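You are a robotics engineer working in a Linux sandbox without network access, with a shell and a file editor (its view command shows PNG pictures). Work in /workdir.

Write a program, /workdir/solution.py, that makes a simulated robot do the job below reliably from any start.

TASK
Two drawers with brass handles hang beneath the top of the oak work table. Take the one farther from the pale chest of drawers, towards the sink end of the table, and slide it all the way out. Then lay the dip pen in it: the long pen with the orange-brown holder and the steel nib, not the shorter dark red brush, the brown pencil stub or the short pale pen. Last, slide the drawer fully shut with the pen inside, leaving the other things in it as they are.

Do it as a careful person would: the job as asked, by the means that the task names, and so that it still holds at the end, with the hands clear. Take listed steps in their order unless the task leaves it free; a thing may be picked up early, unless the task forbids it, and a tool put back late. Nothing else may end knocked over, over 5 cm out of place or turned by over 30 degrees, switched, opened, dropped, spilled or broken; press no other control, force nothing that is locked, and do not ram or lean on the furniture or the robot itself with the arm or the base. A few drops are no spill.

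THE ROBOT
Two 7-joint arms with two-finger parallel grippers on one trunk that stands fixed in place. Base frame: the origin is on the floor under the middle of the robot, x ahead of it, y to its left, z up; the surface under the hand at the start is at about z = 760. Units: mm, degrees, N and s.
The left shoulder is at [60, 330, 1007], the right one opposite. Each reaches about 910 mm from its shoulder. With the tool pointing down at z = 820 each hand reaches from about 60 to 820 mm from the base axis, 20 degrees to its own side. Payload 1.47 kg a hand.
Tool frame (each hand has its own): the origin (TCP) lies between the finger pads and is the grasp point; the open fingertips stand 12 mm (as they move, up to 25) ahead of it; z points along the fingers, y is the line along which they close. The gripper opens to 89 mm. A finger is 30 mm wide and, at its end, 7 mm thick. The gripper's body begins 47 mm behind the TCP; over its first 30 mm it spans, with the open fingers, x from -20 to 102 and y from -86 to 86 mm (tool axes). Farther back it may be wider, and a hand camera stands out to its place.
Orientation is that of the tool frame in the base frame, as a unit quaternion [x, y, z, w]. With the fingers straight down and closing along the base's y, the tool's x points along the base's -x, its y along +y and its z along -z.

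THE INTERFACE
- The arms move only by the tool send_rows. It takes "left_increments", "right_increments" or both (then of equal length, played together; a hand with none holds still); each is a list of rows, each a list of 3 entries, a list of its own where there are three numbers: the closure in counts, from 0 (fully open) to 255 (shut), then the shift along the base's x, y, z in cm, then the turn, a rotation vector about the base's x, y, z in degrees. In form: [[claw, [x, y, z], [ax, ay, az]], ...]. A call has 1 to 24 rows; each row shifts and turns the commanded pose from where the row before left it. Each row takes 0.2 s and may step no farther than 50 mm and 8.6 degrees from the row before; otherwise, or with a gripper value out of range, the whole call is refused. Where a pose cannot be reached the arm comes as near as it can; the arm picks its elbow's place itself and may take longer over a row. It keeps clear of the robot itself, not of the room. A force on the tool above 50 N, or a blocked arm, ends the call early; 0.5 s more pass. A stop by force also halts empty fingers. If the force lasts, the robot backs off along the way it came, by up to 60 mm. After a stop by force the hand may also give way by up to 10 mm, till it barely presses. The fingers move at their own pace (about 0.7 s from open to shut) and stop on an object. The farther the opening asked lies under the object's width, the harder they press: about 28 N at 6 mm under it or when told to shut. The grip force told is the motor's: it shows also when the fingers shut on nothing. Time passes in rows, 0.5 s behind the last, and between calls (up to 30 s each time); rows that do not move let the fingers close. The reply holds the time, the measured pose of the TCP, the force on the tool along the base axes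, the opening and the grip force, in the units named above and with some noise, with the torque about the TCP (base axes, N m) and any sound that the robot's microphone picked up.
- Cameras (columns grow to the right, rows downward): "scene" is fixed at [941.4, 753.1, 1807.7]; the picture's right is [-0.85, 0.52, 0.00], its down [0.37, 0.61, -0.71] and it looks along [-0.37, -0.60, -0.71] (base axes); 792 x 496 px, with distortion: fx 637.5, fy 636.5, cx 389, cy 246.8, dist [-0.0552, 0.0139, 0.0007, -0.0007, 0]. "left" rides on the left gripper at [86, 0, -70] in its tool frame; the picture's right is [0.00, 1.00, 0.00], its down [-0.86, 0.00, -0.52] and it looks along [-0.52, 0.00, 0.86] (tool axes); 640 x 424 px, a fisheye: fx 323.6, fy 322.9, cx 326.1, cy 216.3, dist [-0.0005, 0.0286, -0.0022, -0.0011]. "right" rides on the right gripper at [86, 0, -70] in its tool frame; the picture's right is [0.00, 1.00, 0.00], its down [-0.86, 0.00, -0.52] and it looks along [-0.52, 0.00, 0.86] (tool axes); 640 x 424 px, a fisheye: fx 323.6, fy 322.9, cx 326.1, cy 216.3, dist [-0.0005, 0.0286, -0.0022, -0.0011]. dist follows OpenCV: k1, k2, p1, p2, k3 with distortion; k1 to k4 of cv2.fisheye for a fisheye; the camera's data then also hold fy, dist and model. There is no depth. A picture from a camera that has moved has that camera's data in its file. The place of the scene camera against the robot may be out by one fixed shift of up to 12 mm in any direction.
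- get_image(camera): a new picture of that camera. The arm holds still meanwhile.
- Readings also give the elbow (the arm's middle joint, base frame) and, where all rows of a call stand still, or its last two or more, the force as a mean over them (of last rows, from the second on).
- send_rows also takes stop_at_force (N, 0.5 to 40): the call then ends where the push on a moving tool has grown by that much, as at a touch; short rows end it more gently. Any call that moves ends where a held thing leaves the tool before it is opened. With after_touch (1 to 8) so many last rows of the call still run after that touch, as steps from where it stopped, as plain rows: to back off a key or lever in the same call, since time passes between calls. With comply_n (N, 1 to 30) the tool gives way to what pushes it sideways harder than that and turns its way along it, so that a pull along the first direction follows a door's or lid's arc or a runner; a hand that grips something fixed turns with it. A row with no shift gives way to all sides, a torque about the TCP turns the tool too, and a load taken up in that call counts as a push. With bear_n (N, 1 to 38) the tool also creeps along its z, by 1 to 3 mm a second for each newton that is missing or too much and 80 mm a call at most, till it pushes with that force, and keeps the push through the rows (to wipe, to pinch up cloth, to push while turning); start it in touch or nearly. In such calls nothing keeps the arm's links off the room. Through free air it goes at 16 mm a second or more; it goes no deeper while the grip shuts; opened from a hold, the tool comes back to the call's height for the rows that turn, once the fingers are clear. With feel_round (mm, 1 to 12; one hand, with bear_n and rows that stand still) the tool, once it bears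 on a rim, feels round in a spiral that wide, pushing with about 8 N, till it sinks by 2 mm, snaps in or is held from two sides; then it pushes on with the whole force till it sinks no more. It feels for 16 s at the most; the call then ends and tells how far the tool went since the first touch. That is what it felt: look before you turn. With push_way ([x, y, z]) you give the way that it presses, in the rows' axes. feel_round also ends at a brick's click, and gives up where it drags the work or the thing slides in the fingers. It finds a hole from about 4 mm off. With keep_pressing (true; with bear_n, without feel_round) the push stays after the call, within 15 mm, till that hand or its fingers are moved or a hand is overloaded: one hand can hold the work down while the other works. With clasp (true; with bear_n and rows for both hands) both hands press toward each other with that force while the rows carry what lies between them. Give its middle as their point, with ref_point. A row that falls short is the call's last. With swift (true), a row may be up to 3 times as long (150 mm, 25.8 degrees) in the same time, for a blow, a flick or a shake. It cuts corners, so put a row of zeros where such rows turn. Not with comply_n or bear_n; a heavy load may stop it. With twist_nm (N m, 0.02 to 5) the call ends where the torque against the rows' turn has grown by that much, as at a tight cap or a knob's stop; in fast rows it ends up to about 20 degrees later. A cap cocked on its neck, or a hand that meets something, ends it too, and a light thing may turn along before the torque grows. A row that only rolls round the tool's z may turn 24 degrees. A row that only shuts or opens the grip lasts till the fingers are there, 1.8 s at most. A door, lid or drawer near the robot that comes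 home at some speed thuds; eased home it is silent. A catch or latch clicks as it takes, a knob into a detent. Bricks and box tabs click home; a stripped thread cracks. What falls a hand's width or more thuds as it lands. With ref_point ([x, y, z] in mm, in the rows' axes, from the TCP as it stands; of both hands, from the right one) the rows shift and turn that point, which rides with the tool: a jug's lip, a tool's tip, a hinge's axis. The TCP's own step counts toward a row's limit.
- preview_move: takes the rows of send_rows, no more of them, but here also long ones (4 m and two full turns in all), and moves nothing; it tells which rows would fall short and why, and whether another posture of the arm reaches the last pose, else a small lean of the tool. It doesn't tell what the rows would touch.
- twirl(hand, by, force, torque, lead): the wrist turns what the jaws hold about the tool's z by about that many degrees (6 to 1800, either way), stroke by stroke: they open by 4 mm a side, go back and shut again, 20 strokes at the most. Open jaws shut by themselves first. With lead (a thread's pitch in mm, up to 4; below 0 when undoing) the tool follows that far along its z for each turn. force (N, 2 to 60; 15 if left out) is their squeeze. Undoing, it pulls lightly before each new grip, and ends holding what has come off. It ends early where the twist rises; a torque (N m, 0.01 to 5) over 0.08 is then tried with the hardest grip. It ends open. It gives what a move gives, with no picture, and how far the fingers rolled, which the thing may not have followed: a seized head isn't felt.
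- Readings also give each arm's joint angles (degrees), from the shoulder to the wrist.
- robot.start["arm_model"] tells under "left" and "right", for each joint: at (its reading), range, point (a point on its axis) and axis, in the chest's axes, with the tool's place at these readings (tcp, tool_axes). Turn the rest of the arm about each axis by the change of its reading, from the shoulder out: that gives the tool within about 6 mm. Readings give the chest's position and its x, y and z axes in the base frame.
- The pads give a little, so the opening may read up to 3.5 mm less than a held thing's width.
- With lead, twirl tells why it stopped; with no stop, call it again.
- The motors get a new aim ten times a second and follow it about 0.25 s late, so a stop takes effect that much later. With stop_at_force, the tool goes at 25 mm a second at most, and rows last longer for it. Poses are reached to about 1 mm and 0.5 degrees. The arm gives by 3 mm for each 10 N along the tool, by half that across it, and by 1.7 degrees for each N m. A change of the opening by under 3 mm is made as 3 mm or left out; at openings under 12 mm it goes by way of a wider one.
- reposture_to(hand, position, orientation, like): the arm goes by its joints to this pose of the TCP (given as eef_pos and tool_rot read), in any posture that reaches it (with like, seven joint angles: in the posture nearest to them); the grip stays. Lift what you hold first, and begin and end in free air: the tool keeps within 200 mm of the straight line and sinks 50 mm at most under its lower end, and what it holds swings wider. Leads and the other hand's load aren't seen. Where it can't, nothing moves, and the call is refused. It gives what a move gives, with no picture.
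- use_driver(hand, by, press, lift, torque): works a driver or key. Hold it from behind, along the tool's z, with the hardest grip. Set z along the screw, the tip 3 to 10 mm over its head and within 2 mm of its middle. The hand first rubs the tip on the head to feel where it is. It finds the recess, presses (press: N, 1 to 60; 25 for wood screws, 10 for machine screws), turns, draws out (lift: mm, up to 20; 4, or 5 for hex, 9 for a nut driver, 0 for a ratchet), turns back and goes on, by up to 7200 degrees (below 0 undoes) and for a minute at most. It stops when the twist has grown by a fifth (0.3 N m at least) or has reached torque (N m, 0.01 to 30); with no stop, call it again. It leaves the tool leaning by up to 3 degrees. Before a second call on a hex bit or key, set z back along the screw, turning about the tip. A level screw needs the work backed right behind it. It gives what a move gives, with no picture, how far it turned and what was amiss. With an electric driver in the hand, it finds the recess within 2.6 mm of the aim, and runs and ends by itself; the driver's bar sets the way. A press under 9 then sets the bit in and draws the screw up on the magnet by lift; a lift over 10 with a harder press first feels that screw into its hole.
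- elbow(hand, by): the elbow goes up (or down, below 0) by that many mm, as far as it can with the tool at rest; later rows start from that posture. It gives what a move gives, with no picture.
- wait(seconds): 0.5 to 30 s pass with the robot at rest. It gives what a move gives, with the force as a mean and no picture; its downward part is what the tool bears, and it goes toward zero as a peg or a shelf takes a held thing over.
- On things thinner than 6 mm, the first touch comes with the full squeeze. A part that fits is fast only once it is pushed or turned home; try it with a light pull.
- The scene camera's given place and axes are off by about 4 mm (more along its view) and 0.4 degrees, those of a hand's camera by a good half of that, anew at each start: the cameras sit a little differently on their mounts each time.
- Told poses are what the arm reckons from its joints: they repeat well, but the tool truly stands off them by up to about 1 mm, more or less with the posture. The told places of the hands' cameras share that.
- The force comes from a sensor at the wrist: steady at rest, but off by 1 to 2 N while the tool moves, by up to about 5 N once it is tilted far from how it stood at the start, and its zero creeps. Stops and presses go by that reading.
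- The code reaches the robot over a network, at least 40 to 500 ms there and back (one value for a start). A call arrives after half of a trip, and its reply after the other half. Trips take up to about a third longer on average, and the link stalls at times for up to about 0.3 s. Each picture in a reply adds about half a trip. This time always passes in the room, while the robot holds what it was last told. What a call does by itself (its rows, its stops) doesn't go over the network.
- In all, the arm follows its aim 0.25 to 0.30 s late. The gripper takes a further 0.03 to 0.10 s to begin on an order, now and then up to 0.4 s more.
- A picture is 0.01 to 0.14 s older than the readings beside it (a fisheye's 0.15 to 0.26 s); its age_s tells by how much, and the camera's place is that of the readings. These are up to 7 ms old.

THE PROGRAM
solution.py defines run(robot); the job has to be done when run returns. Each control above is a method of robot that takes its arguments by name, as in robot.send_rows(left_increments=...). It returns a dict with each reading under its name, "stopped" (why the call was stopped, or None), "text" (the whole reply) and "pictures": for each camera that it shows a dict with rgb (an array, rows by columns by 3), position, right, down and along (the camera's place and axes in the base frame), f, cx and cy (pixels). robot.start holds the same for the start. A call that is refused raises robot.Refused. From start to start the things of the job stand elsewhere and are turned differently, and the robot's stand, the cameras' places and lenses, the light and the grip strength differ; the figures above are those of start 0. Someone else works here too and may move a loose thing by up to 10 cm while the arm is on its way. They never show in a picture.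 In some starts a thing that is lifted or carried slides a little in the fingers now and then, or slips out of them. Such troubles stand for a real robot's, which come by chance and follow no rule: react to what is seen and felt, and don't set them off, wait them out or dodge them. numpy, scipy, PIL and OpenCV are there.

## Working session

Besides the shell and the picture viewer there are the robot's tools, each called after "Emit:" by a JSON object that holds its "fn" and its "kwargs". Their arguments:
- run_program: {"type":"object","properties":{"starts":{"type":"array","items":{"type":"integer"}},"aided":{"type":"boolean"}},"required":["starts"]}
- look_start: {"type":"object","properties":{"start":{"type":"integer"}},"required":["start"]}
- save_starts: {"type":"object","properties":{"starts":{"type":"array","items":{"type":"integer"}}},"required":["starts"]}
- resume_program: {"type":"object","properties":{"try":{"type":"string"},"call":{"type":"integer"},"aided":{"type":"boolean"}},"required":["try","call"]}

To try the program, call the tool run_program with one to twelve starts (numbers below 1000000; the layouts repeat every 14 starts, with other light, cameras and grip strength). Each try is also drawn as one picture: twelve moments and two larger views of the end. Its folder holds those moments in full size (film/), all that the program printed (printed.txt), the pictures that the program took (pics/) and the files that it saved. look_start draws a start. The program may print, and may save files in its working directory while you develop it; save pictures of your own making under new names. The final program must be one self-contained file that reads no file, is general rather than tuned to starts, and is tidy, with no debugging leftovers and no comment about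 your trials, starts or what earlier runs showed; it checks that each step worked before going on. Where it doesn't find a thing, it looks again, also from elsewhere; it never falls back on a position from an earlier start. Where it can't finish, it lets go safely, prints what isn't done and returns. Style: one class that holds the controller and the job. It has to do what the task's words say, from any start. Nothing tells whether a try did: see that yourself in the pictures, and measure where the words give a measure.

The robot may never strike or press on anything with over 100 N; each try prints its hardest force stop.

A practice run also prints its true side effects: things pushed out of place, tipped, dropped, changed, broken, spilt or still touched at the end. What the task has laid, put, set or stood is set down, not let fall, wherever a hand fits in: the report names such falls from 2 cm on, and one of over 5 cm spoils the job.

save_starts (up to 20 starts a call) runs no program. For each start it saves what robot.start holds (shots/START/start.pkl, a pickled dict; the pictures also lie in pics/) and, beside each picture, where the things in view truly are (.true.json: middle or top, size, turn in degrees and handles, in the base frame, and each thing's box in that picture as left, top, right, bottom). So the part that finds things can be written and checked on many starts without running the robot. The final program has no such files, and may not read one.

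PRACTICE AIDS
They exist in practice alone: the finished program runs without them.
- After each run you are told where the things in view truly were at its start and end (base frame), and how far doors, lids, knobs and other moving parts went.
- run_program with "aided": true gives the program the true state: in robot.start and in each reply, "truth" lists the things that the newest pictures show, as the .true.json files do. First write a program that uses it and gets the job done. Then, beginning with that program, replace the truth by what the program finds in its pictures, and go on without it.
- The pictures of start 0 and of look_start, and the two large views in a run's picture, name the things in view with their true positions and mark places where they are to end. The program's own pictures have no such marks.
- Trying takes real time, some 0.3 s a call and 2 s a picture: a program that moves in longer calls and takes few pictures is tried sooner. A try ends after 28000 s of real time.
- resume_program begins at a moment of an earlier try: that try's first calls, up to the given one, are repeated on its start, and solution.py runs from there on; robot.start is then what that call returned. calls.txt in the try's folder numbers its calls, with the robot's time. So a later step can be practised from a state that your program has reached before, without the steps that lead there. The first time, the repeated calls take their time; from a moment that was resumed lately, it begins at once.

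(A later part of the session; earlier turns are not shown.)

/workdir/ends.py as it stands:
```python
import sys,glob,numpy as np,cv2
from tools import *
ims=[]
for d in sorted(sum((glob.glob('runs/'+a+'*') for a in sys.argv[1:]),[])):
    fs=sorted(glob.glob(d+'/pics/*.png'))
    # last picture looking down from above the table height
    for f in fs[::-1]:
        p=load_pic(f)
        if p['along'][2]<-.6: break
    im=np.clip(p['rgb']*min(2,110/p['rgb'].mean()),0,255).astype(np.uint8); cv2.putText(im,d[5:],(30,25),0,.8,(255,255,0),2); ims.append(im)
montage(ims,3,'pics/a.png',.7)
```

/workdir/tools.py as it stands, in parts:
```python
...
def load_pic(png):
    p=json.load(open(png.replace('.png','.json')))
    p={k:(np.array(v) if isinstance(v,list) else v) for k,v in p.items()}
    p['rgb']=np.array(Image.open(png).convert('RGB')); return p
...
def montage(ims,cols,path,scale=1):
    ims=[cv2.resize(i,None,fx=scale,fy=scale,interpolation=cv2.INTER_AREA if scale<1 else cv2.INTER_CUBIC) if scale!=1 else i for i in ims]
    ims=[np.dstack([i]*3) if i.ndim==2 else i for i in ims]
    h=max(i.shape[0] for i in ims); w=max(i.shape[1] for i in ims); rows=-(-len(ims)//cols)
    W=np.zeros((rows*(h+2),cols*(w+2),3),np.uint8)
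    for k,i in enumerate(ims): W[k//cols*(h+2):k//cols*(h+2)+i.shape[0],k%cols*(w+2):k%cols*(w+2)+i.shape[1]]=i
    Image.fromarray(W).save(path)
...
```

View /workdir/pics/a.png

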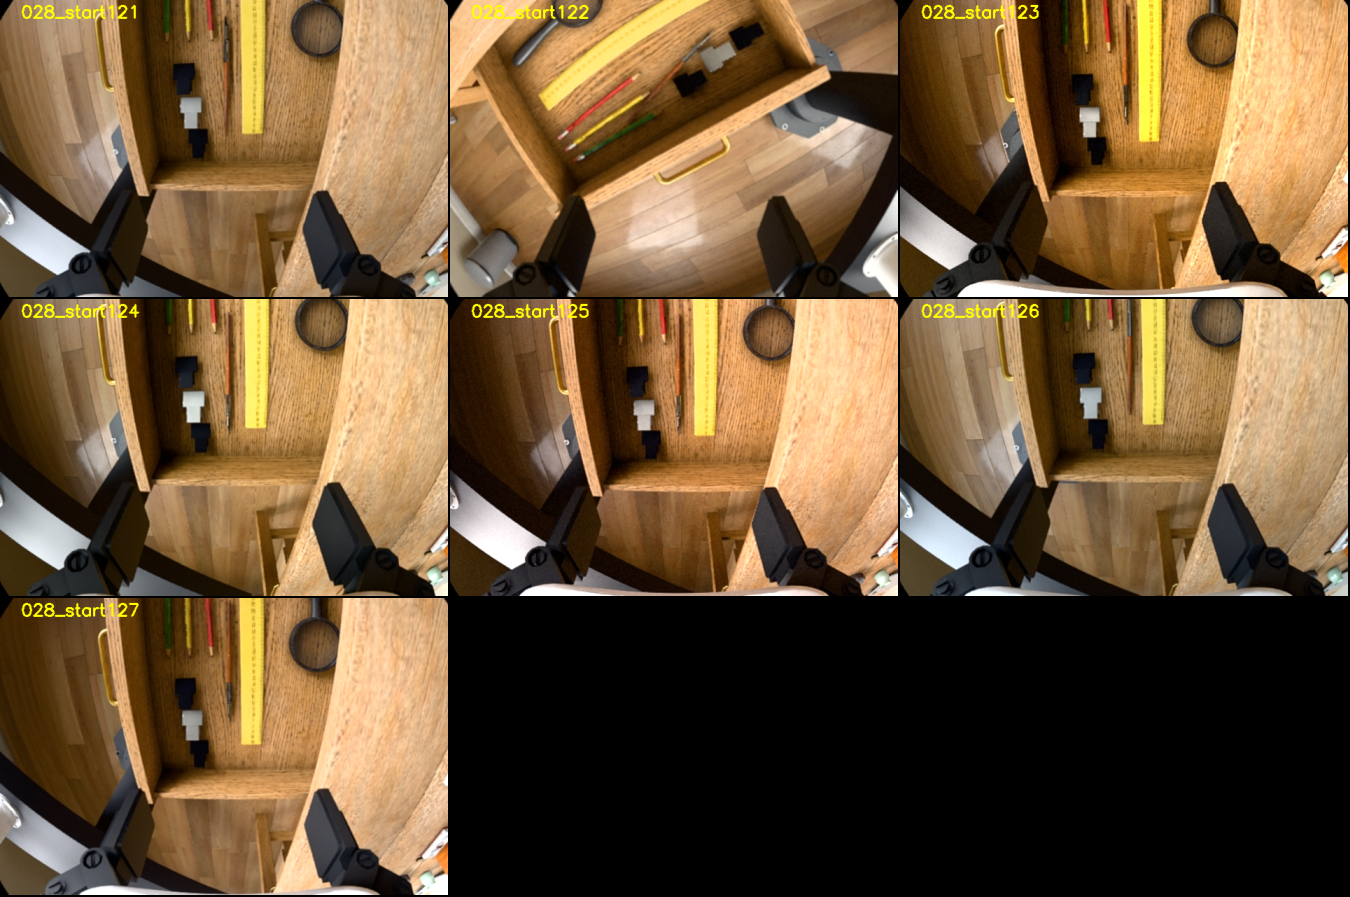

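View /workdir/pics/b.png

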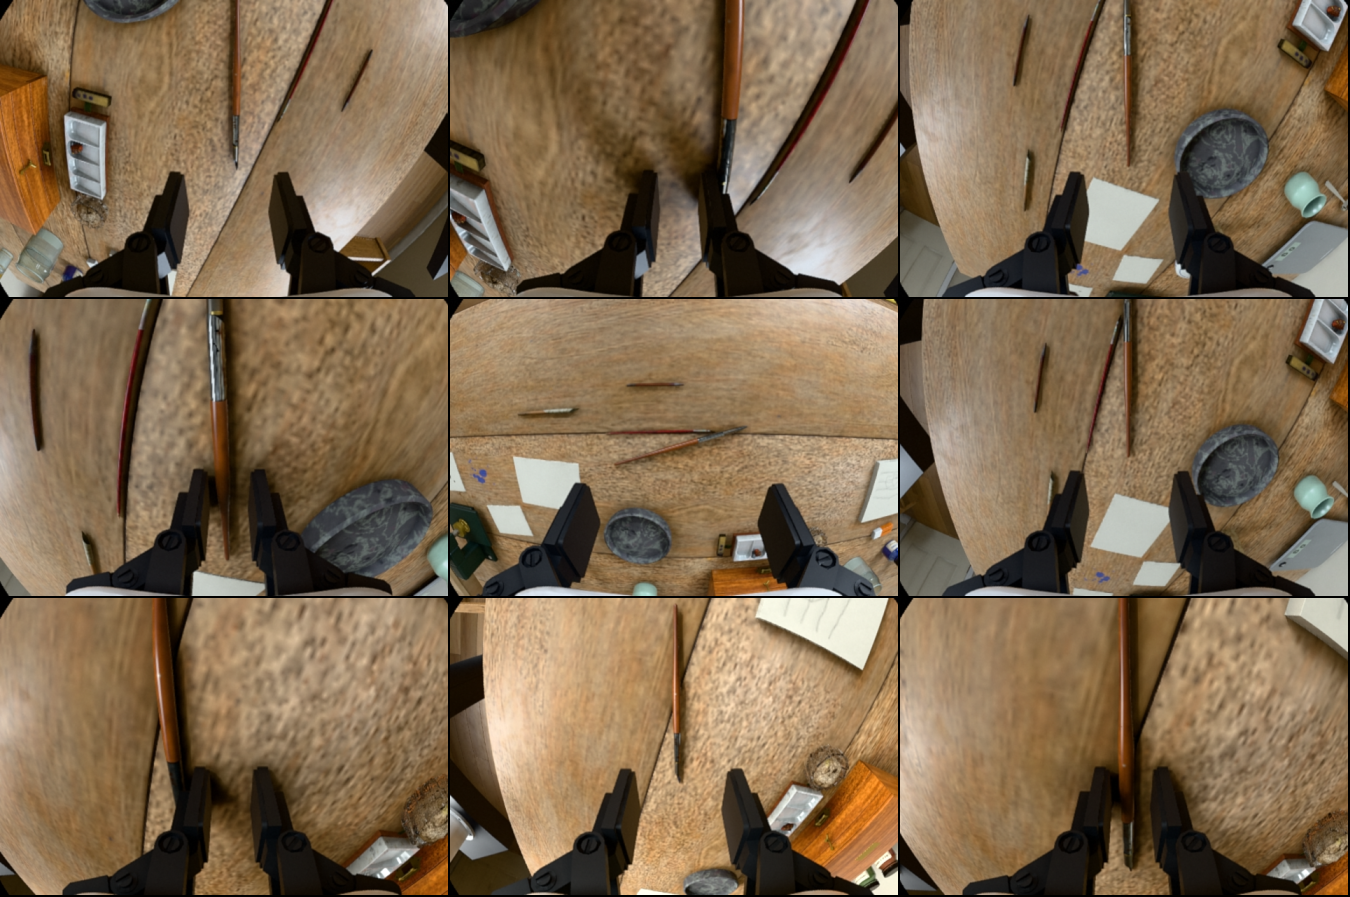

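Emit:
{"fn": "run_program", "kwargs": {"starts": [128,129,130,131,132,133,134]}}

```text
start 128: the program ran to its end; ended at 273 s after 130 calls; force stops 0; side effects: none; picture: runs/029_start128/film.png
truly, at the start (base frame, mm): pen drawer middle [906.0, -128.0, 665.0], slid to 0.0 (shut 0.0, open 320.0); dip pen middle [674.0, -428.0, 764.0], turned -45.0 degrees; brown pencil stub middle [470.0, -470.0, 762.0], turned -135.0 degrees; fine red brush middle [513.0, -513.0, 761.0], turned -135.0 degrees; quill pen middle [379.0, -604.0, 763.0], turned -135.0 degrees
truly, at the end (base frame, mm): pen drawer middle [906.0, -128.0, 665.0], slid to -0.0 (shut 0.0, open 320.0); quill pen middle [379.0, -604.0, 763.0], turned -135.0 degrees; brown pencil stub middle [470.0, -470.0, 762.0], turned -135.0 degrees; fine red brush middle [513.0, -513.0, 761.0], turned -135.0 degrees; trial card middle [446.0, -707.0, 761.0], turned -139.0 degrees; slate inkstone middle [612.0, -661.0, 770.0], turned -135.0 degrees; supply drawer middle [412.0, -624.0, 665.0], slid to 0.0 (shut 0.0, open 320.0); embosser lever middle [288.0, -938.0, 969.0], turned to -0.0 degrees (shut 0.0, open 50.0); soapstone seal middle [573.0, -799.0, 794.0], turned -127.0 degrees
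truly, parts that move: pen drawer slides from 0 (shut) to 320 (open) mm: 0 at the start, 0 to 320 on the way, -0 at the end; supply drawer slides from 0 (shut) to 320 (open) mm: 0 at the start, 0 to 0 on the way, 0 at the end; embosser lever turns from 0 (shut) to 50 (open) degrees: -0 at the start, -0 to -0 on the way, -0 at the end; bulldog clip jaw turns from 0 (shut) to 32 (open) degrees: -0 at the start, -0 to -0 on the way, -0 at the end; bulldog clip jaw turns from 0 (shut) to 32 (open) degrees: -0 at the start, -0 to -0 on the way, -0 at the end; bulldog clip jaw turns from 0 (shut) to 32 (open) degrees: -0 at the start, -0 to -0 on the way, -0 at the end; brass hook turns from 0 (shut) to 80 (open) degrees: -0 at the start, -0 to -0 on the way, -0 at the end; colour box lid turns from 0 (shut) to 100 (open) degrees: -0 at the start, -0 to -0 on the way, -0 at the end
Done: the pen lies in the shut drawer.

start 129: the program ran to its end; ended at 306 s after 146 calls; force stops 0; side effects: none; picture: runs/029_start129/film.png
truly, at the start (base frame, mm): pen drawer middle [836.0, -341.0, 665.0], slid to 0.0 (shut 0.0, open 320.0); dip pen middle [641.0, -665.0, 764.0], turned -172.0 degrees; brown pencil stub middle [400.0, -682.0, 762.0], turned -135.0 degrees; fine red brush middle [442.0, -725.0, 761.0], turned -135.0 degrees; quill pen middle [308.0, -817.0, 763.0], turned -135.0 degrees
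truly, at the end (base frame, mm): pen drawer middle [836.0, -341.0, 665.0], slid to -0.0 (shut 0.0, open 320.0); brown pencil stub middle [400.0, -682.0, 762.0], turned -135.0 degrees; fine red brush middle [442.0, -725.0, 761.0], turned -135.0 degrees; quill pen middle [308.0, -817.0, 763.0], turned -135.0 degrees
truly, parts that move: pen drawer slides from 0 (shut) to 320 (open) mm: 0 at the start, 0 to 320 on the way, -0 at the end; bulldog clip jaw turns from 0 (shut) to 32 (open) degrees: -0 at the start, -0 to -0 on the way, -0 at the end; bulldog clip jaw turns from 0 (shut) to 32 (open) degrees: -0 at the start, -0 to -0 on the way, -0 at the end; bulldog clip jaw turns from 0 (shut) to 32 (open) degrees: -0 at the start, -0 to -0 on the way, -0 at the end; colour box lid turns from 0 (shut) to 100 (open) degrees: -0 at the start, -0 to -0 on the way, -0 at the end; colour box drawer slides from 0 (shut) to 110 (open) mm: 0 at the start, 0 to 0 on the way, 0 at the end; left ribbon tab turns from 0 (shut) to 50 (open) degrees: -0 at the start, -0 to -0 on the way, -0 at the end; brass hook turns from 0 (shut) to 80 (open) degrees: -0 at the start, -0 to -0 on the way, -0 at the end
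Done: the pen lies in the shut drawer.

start 130: the program ran to its end; ended at 341 s after 148 calls; force stops 0; side effects: none; picture: runs/029_start130/film.png
truly, at the start (base frame, mm): pen drawer middle [906.0, -128.0, 665.0], slid to 0.0 (shut 0.0, open 320.0); dip pen middle [731.0, -646.0, 764.0], turned 130.0 degrees; brown pencil stub middle [470.0, -470.0, 762.0], turned -135.0 degrees; fine red brush middle [513.0, -513.0, 761.0], turned -135.0 degrees
truly, at the end (base frame, mm): pen drawer middle [906.0, -128.0, 665.0], slid to -0.0 (shut 0.0, open 320.0); quill pen middle [379.0, -604.0, 763.0], turned -135.0 degrees; brown pencil stub middle [470.0, -470.0, 762.0], turned -135.0 degrees; fine red brush middle [513.0, -513.0, 761.0], turned -135.0 degrees; trial card middle [446.0, -707.0, 761.0], turned -139.0 degrees; slate inkstone middle [612.0, -661.0, 770.0], turned -135.0 degrees; supply drawer middle [412.0, -624.0, 665.0], slid to 0.0 (shut 0.0, open 320.0); soapstone seal middle [573.0, -799.0, 794.0], turned -127.0 degrees; embosser lever middle [288.0, -938.0, 969.0], turned to -0.0 degrees (shut 0.0, open 50.0)
truly, parts that move: pen drawer slides from 0 (shut) to 320 (open) mm: 0 at the start, 0 to 319.9 on the way, -0 at the end; supply drawer slides from 0 (shut) to 320 (open) mm: 0 at the start, 0 to 0 on the way, 0 at the end; embosser lever turns from 0 (shut) to 50 (open) degrees: -0 at the start, -0 to -0 on the way, -0 at the end; bulldog clip jaw turns from 0 (shut) to 32 (open) degrees: -0 at the start, -0 to -0 on the way, -0 at the end; bulldog clip jaw turns from 0 (shut) to 32 (open) degrees: -0 at the start, -0 to -0 on the way, -0 at the end; bulldog clip jaw turns from 0 (shut) to 32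 (open) degrees: -0 at the start, -0 to -0 on the way, -0 at the end; bulldog clip jaw turns from 0 (shut) to 32 (open) degrees: -0 at the start, -0 to -0 on the way, -0 at the end; colour box lid turns from 0 (shut) to 100 (open) degrees: -0 at the start, -0 to -0 on the way, -0 at the end
Done: the pen lies in the shut drawer.

start 131: the program ran to its end; ended at 263 s after 132 calls; force stops 0; side effects: none; picture: runs/029_start131/film.png
truly, at the start (base frame, mm): pen drawer middle [836.0, -199.0, 665.0], slid to 0.0 (shut 0.0, open 320.0); dip pen middle [662.0, -533.0, 764.0], turned -136.0 degrees; brown pencil stub middle [400.0, -541.0, 762.0], turned -135.0 degrees
truly, at the end (base frame, mm): pen drawer middle [836.0, -199.0, 665.0], slid to -0.0 (shut 0.0, open 320.0); brown pencil stub middle [400.0, -541.0, 762.0], turned -135.0 degrees; fine red brush middle [442.0, -583.0, 761.0], turned -135.0 degrees; quill pen middle [308.0, -675.0, 763.0], turned -135.0 degrees; slate inkstone middle [541.0, -732.0, 770.0], turned -135.0 degrees; trial card middle [375.0, -778.0, 761.0], turned -139.0 degrees; gilt ink stick middle [656.0, -651.0, 764.0], turned -135.0 degrees; right ribbon tab middle [668.0, -645.0, 763.0], turned to -1.0 degrees (shut 0.0, open 50.0)
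truly, parts that move: pen drawer slides from 0 (shut) to 320 (open) mm: 0 at the start, 0 to 320 on the way, -0 at the end; bulldog clip jaw turns from 0 (shut) to 32 (open) degrees: -0 at the start, -0 to -0 on the way, -0 at the end; bulldog clip jaw turns from 0 (shut) to 32 (open) degrees: -0 at the start, -0 to -0 on the way, -0 at the end; bulldog clip jaw turns from 0 (shut) to 32 (open) degrees: -0 at the start, -0 to -0 on the way, -0 at the end; bulldog clip jaw turns from 0 (shut) to 32 (open) degrees: -0 at the start, -0 to -0 on the way, -0 at the end; brass hook turns from 0 (shut) to 80 (open) degrees: -0 at the start, -0 to -0 on the way, -0 at the end; colour box lid turns from 0 (shut) to 100 (open) degrees: -0 at the start, -0 to -0 on the way, -0 at the end; colour box drawer slides from 0 (shut) to 110 (open) mm: 0 at the start, 0 to 0 on the way, 0 at the end
Done: the pen lies in the shut drawer.

start 132: the program ran to its end; ended at 328 s after 164 calls; force stops 0; side effects: none; picture: runs/029_start132/film.png
truly, at the start (base frame, mm): pen drawer middle [942.0, -164.0, 665.0], slid to 0.0 (shut 0.0, open 320.0); dip pen middle [756.0, -486.0, 764.0], turned 20.0 degrees; brown pencil stub middle [506.0, -505.0, 762.0], turned -135.0 degrees; fine red brush middle [548.0, -548.0, 761.0], turned -135.0 degrees; natural sponge middle [884.0, -494.0, 779.0]; slant palette middle [820.0, -561.0, 772.0], turned -135.0 degrees; cut glass dish middle [886.0, -493.0, 774.0], turned -135.0 degrees; wooden cover middle [818.0, -562.0, 763.0], turned -135.0 degrees; gamboge lump middle [817.0, -577.0, 776.0], turned -135.0 degrees; watercolour block middle [967.0, -281.0, 765.0], turned -132.0 degrees; gilt ink stick middle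 [762.0, -615.0, 764.0], turned -135.0 degrees
truly, at the end (base frame, mm): pen drawer middle [942.0, -164.0, 665.0], slid to -0.0 (shut 0.0, open 320.0); brown pencil stub middle [506.0, -505.0, 762.0], turned -135.0 degrees; quill pen middle [414.0, -640.0, 763.0], turned -135.0 degrees; fine red brush middle [548.0, -548.0, 761.0], turned -135.0 degrees; trial card middle [481.0, -742.0, 761.0], turned -139.0 degrees; supply drawer middle [447.0, -659.0, 665.0], slid to 0.0 (shut 0.0, open 320.0); slate inkstone middle [647.0, -696.0, 770.0], turned -135.0 degrees
truly, parts that move: pen drawer slides from 0 (shut) to 320 (open) mm: 0 at the start, 0 to 319.9 on the way, -0 at the end; supply drawer slides from 0 (shut) to 320 (open) mm: 0 at the start, 0 to 0 on the way, 0 at the end; bulldog clip jaw turns from 0 (shut) to 32 (open) degrees: -0 at the start, -0 to -0 on the way, -0 at the end; bulldog clip jaw turns from 0 (shut) to 32 (open) degrees: -0 at the start, -0 to -0 on the way, -0 at the end; bulldog clip jaw turns from 0 (shut) to 32 (open) degrees: -0 at the start, -0 to -0 on the way, -0 at the end; bulldog clip jaw turns from 0 (shut) to 32 (open) degrees: -0 at the start, -0 to -0 on the way, -0 at the end; brass hook turns from 0 (shut) to 80 (open) degrees: -0 at the start, -0 to -0 on the way, -0 at the end; brass drawer pull turns from 0 (shut) to 85 (open) degrees: 0 at the start, 0 to 0 on the way, 0 at the end
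The pen has slipped from the fingers; looking for it again.
Done: the pen lies in the shut drawer.

start 133: the program ran to its end; ended at 539 s after 206 calls; force stops 0; side effects: none; picture: runs/029_start133/film.png
truly, at the start (base frame, mm): pen drawer middle [836.0, -270.0, 665.0], slid to 0.0 (shut 0.0, open 320.0); dip pen middle [633.0, -645.0, 764.0], turned -126.0 degrees; brown pencil stub middle [400.0, -611.0, 762.0], turned -135.0 degrees; fine red brush middle [442.0, -654.0, 761.0], turned -135.0 degrees
truly, at the end (base frame, mm): pen drawer middle [836.0, -270.0, 665.0], slid to 0.0 (shut 0.0, open 320.0); brown pencil stub middle [400.0, -611.0, 762.0], turned -135.0 degrees; fine red brush middle [442.0, -654.0, 761.0], turned -135.0 degrees; quill pen middle [308.0, -746.0, 763.0], turned -135.0 degrees
truly, parts that move: pen drawer slides from 0 (shut) to 320 (open) mm: 0 at the start, 0 to 320 on the way, 0 at the end; bulldog clip jaw turns from 0 (shut) to 32 (open) degrees: -0 at the start, -0 to -0 on the way, -0 at the end; bulldog clip jaw turns from 0 (shut) to 32 (open) degrees: -0 at the start, -0 to -0 on the way, -0 at the end; bulldog clip jaw turns from 0 (shut) to 32 (open) degrees: -0 at the start, -0 to -0 on the way, -0 at the end; colour box lid turns from 0 (shut) to 100 (open) degrees: -0 at the start, -0 to -0 on the way, -0 at the end; colour box drawer slides from 0 (shut) to 110 (open) mm: 0 at the start, 0 to 0 on the way, 0 at the end; left ribbon tab turns from 0 (shut) to 50 (open) degrees: -0 at the start, -0 to -0 on the way, -0 at the end; brass hook turns from 0 (shut) to 80 (open) degrees: -0 at the start, -0 to -0 on the way, -0 at the end
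The pen does not lie between the fingers as planned; looking for it again.
The pen has slipped from the fingers; looking for it again.
Done: the pen lies in the shut drawer.

start 134: the program ran to its end; ended at 324 s after 148 calls; force stops 0; side effects: none; picture: runs/029_start134/film.png
truly, at the start (base frame, mm): pen drawer middle [550.0, -732.0, 665.0], slid to 0.0 (shut 0.0, open 320.0); dip pen middle [234.0, -771.0, 764.0], turned -101.0 degrees; watercolour block middle [485.0, -832.0, 765.0], turned -177.0 degrees
truly, at the end (base frame, mm): pen drawer middle [550.0, -732.0, 665.0], slid to -0.0 (shut 0.0, open 320.0)
truly, parts that move: pen drawer slides from 0 (shut) to 320 (open) mm: 0 at the start, 0 to 320 on the way, -0 at the end; bulldog clip jaw turns from 0 (shut) to 32 (open) degrees: -0 at the start, -0 to -0 on the way, -0 at the end; bulldog clip jaw turns from 0 (shut) to 32 (open) degrees: -0 at the start, -0 to -0 on the way, -0 at the end; bulldog clip jaw turns from 0 (shut) to 32 (open) degrees: -0 at the start, -0 to -0 on the way, -0 at the end; colour box lid turns from 0 (shut) to 100 (open) degrees: -0 at the start, -0 to -0 on the way, -0 at the end; colour box drawer slides from 0 (shut) to 110 (open) mm: 0 at the start, 0 to 0 on the way, 0 at the end; right ribbon tab turns from 0 (shut) to 50 (open) degrees: -1 at the start, -1 to -1 on the way, -1 at the end; brass hook turns from 0 (shut) to 80 (open) degrees: -0 at the start, -0 to -0 on the way, -0 at the end
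Done: the pen lies in the shut drawer.
```

```bash
cd /workdir && python3 - <<'E'
from tools import *
import glob
g=[f for f in sorted(glob.glob('runs/028_start122/pics/*.png')) if load_pic(f)['along'][2]<-.6]; print([x.split('/')[-1] for x in g])
montage([load_pic(f)['rgb'] for f in g[-7:-3]],2,'pics/b.png',1)
E
```

```text
['000_left.png', '000_right.png', '003_left.png', '007_right.png', '066_left.png', '070_left.png', '073_left.png', '077_left.png', '085_right.png', '088_right.png', '091_right.png', '095_right.png', '100_right.png', '103_right.png', '107_right.png', '110_right.png', '117_right.png', '124_right.png', '140_right.png', '147_left.png', '150_left.png', '153_left.png', '157_left.png']
```

View /workdir/pics/b.png

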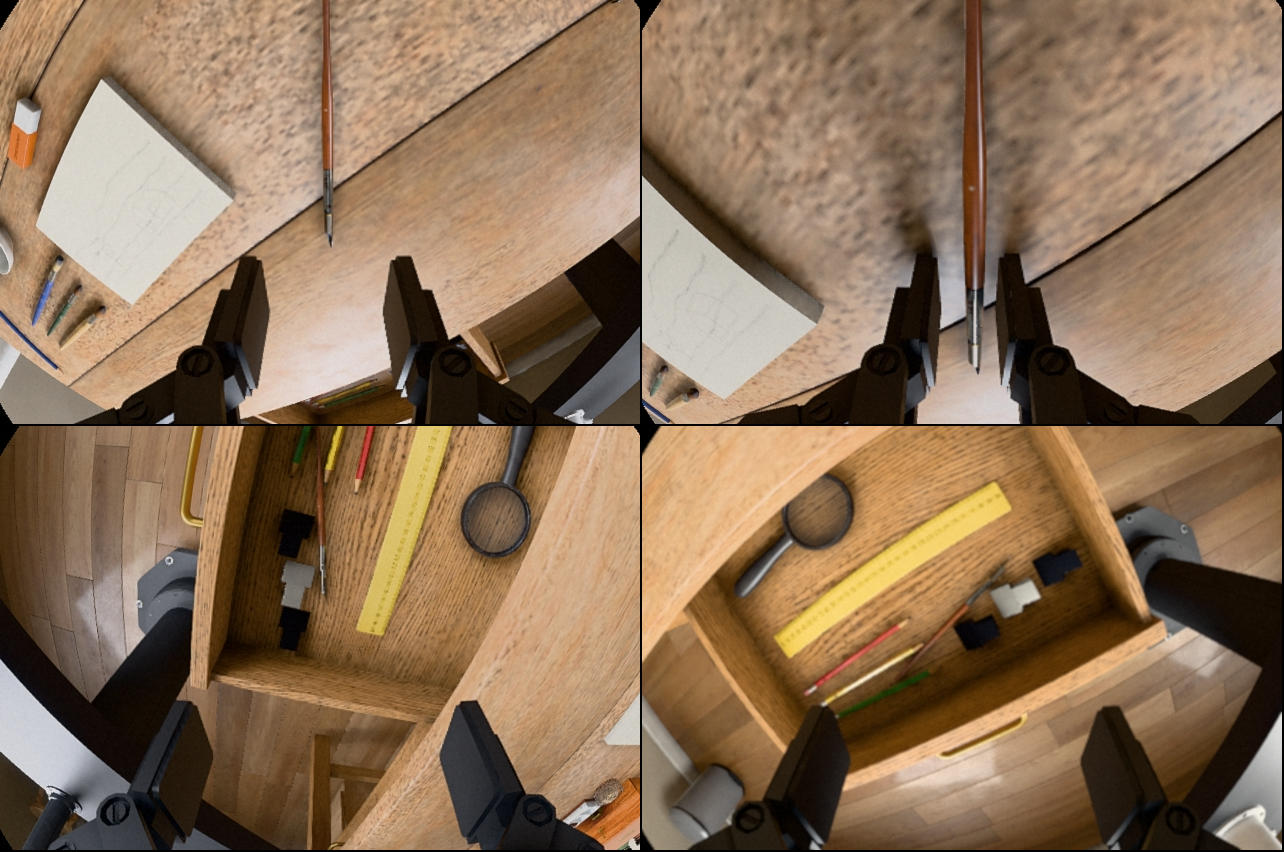

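```bash
cd /workdir && python3 ends.py 029; python3 - <<'E'
from tools import *
import glob
ims=[]
for s in (132,133):
    g=[f for f in sorted(glob.glob('runs/029_start%d/pics/*.png'%s)) if load_pic(f)['along'][2]<-.6][8:]
    prev=0; keep=[]
    for i,f in enumerate(g):
        n=int(f.split('/')[-1][:3])
        if n-prev>4: keep.append(f)
        prev=n
    print([x.split('/')[-1] for x in keep])
    for f in keep:
        im=load_pic(f)['rgb'].copy(); cv2.putText(im,'%d %s'%(s,f.split('/')[-1][:3]),(30,30),0,1,(255,255,0),2); ims.append(im)
montage(ims,4,'pics/b.png',.55)
E
```

```text
['073_left.png', '081_right.png', '097_right.png', '105_right.png', '117_right.png', '133_right.png', '140_right.png', '156_right.png']
['083_right.png', '098_right.png', '115_right.png', '123_right.png', '133_right.png', '152_right.png', '159_right.png', '171_right.png', '187_right.png', '207_right.png']
```

View /workdir/pics/a.png

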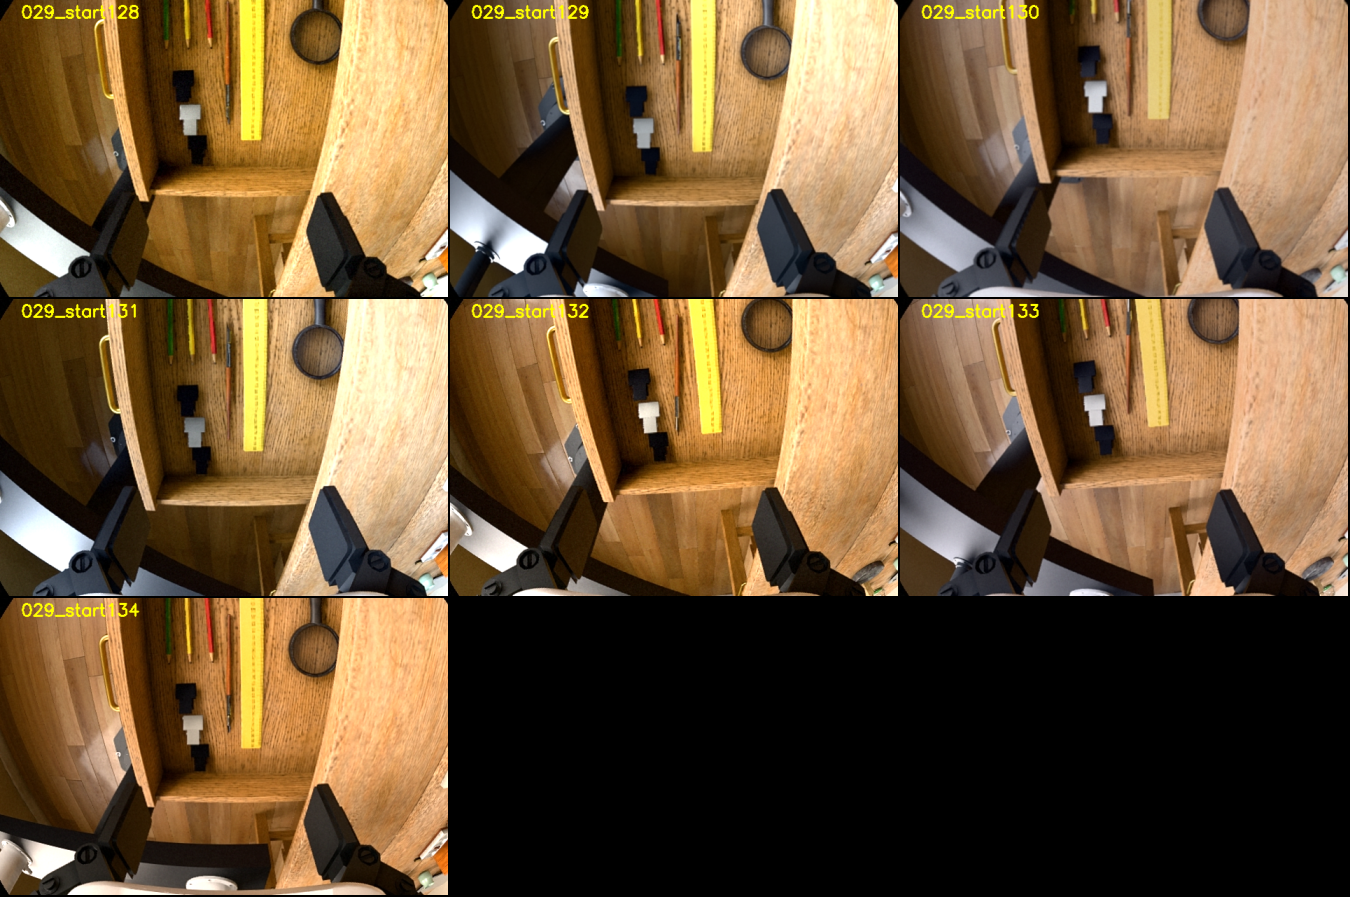

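View /workdir/pics/b.png

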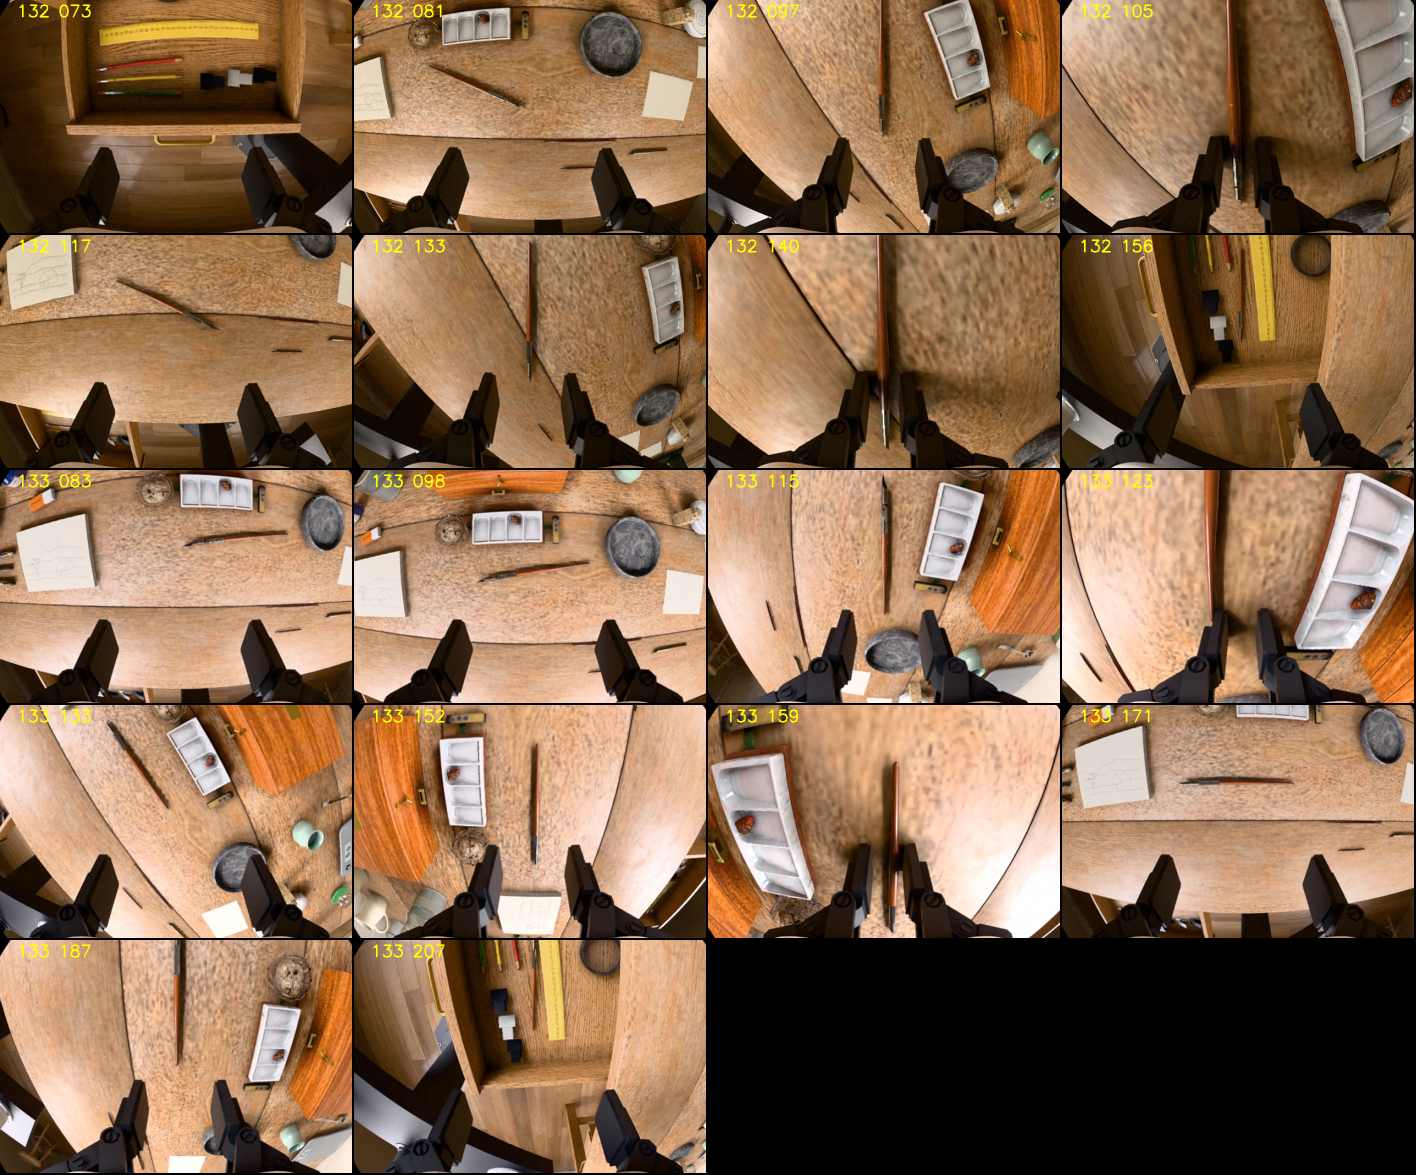

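```bash
cd /workdir && cmp solution.py runs/029_start134/solution.py && cmp solution.py runs/028_start121/solution.py && echo "same as tried"; grep -n -E "dbg|open\(|pickle|truth|import |print\(|#.*(trial|start |run )" solution.py; python3 - <<'E'
import ast,re
s=open('solution.py').read(); t=ast.parse(s)
print([type(n).__name__+':'+n.name for n in t.body if hasattr(n,'name')])
names=[n.name for n in ast.walk(t) if isinstance(n,ast.FunctionDef)]+[x.id for n in t.body if isinstance(n,ast.Assign) for x in ast.walk(n.targets[0]) if isinstance(x,ast.Name)]
print('unused:',[n for n in names if len(re.findall(r'\b'+n+r'\b',s))<2])
E
```

```text
same as tried
6:import itertools
7:import operator
9:import cv2
10:import numpy as np
11:from scipy import ndimage
12:from scipy.spatial.transform import Rotation
1131:                print("The pen stays as it came to lie in the drawer: no hand gets hold of it there.")
1143:                print(f"The pen {amiss}; looking for it again.")
1171:                print(f"Not done: {', '.join(list(steps)[index:])} ({trouble}).")
1174:        print("Done: the pen lies in the shut drawer.")
['ClassDef:PenIntoDrawer', 'FunctionDef:run']
unused: ['run', '__init__']
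```

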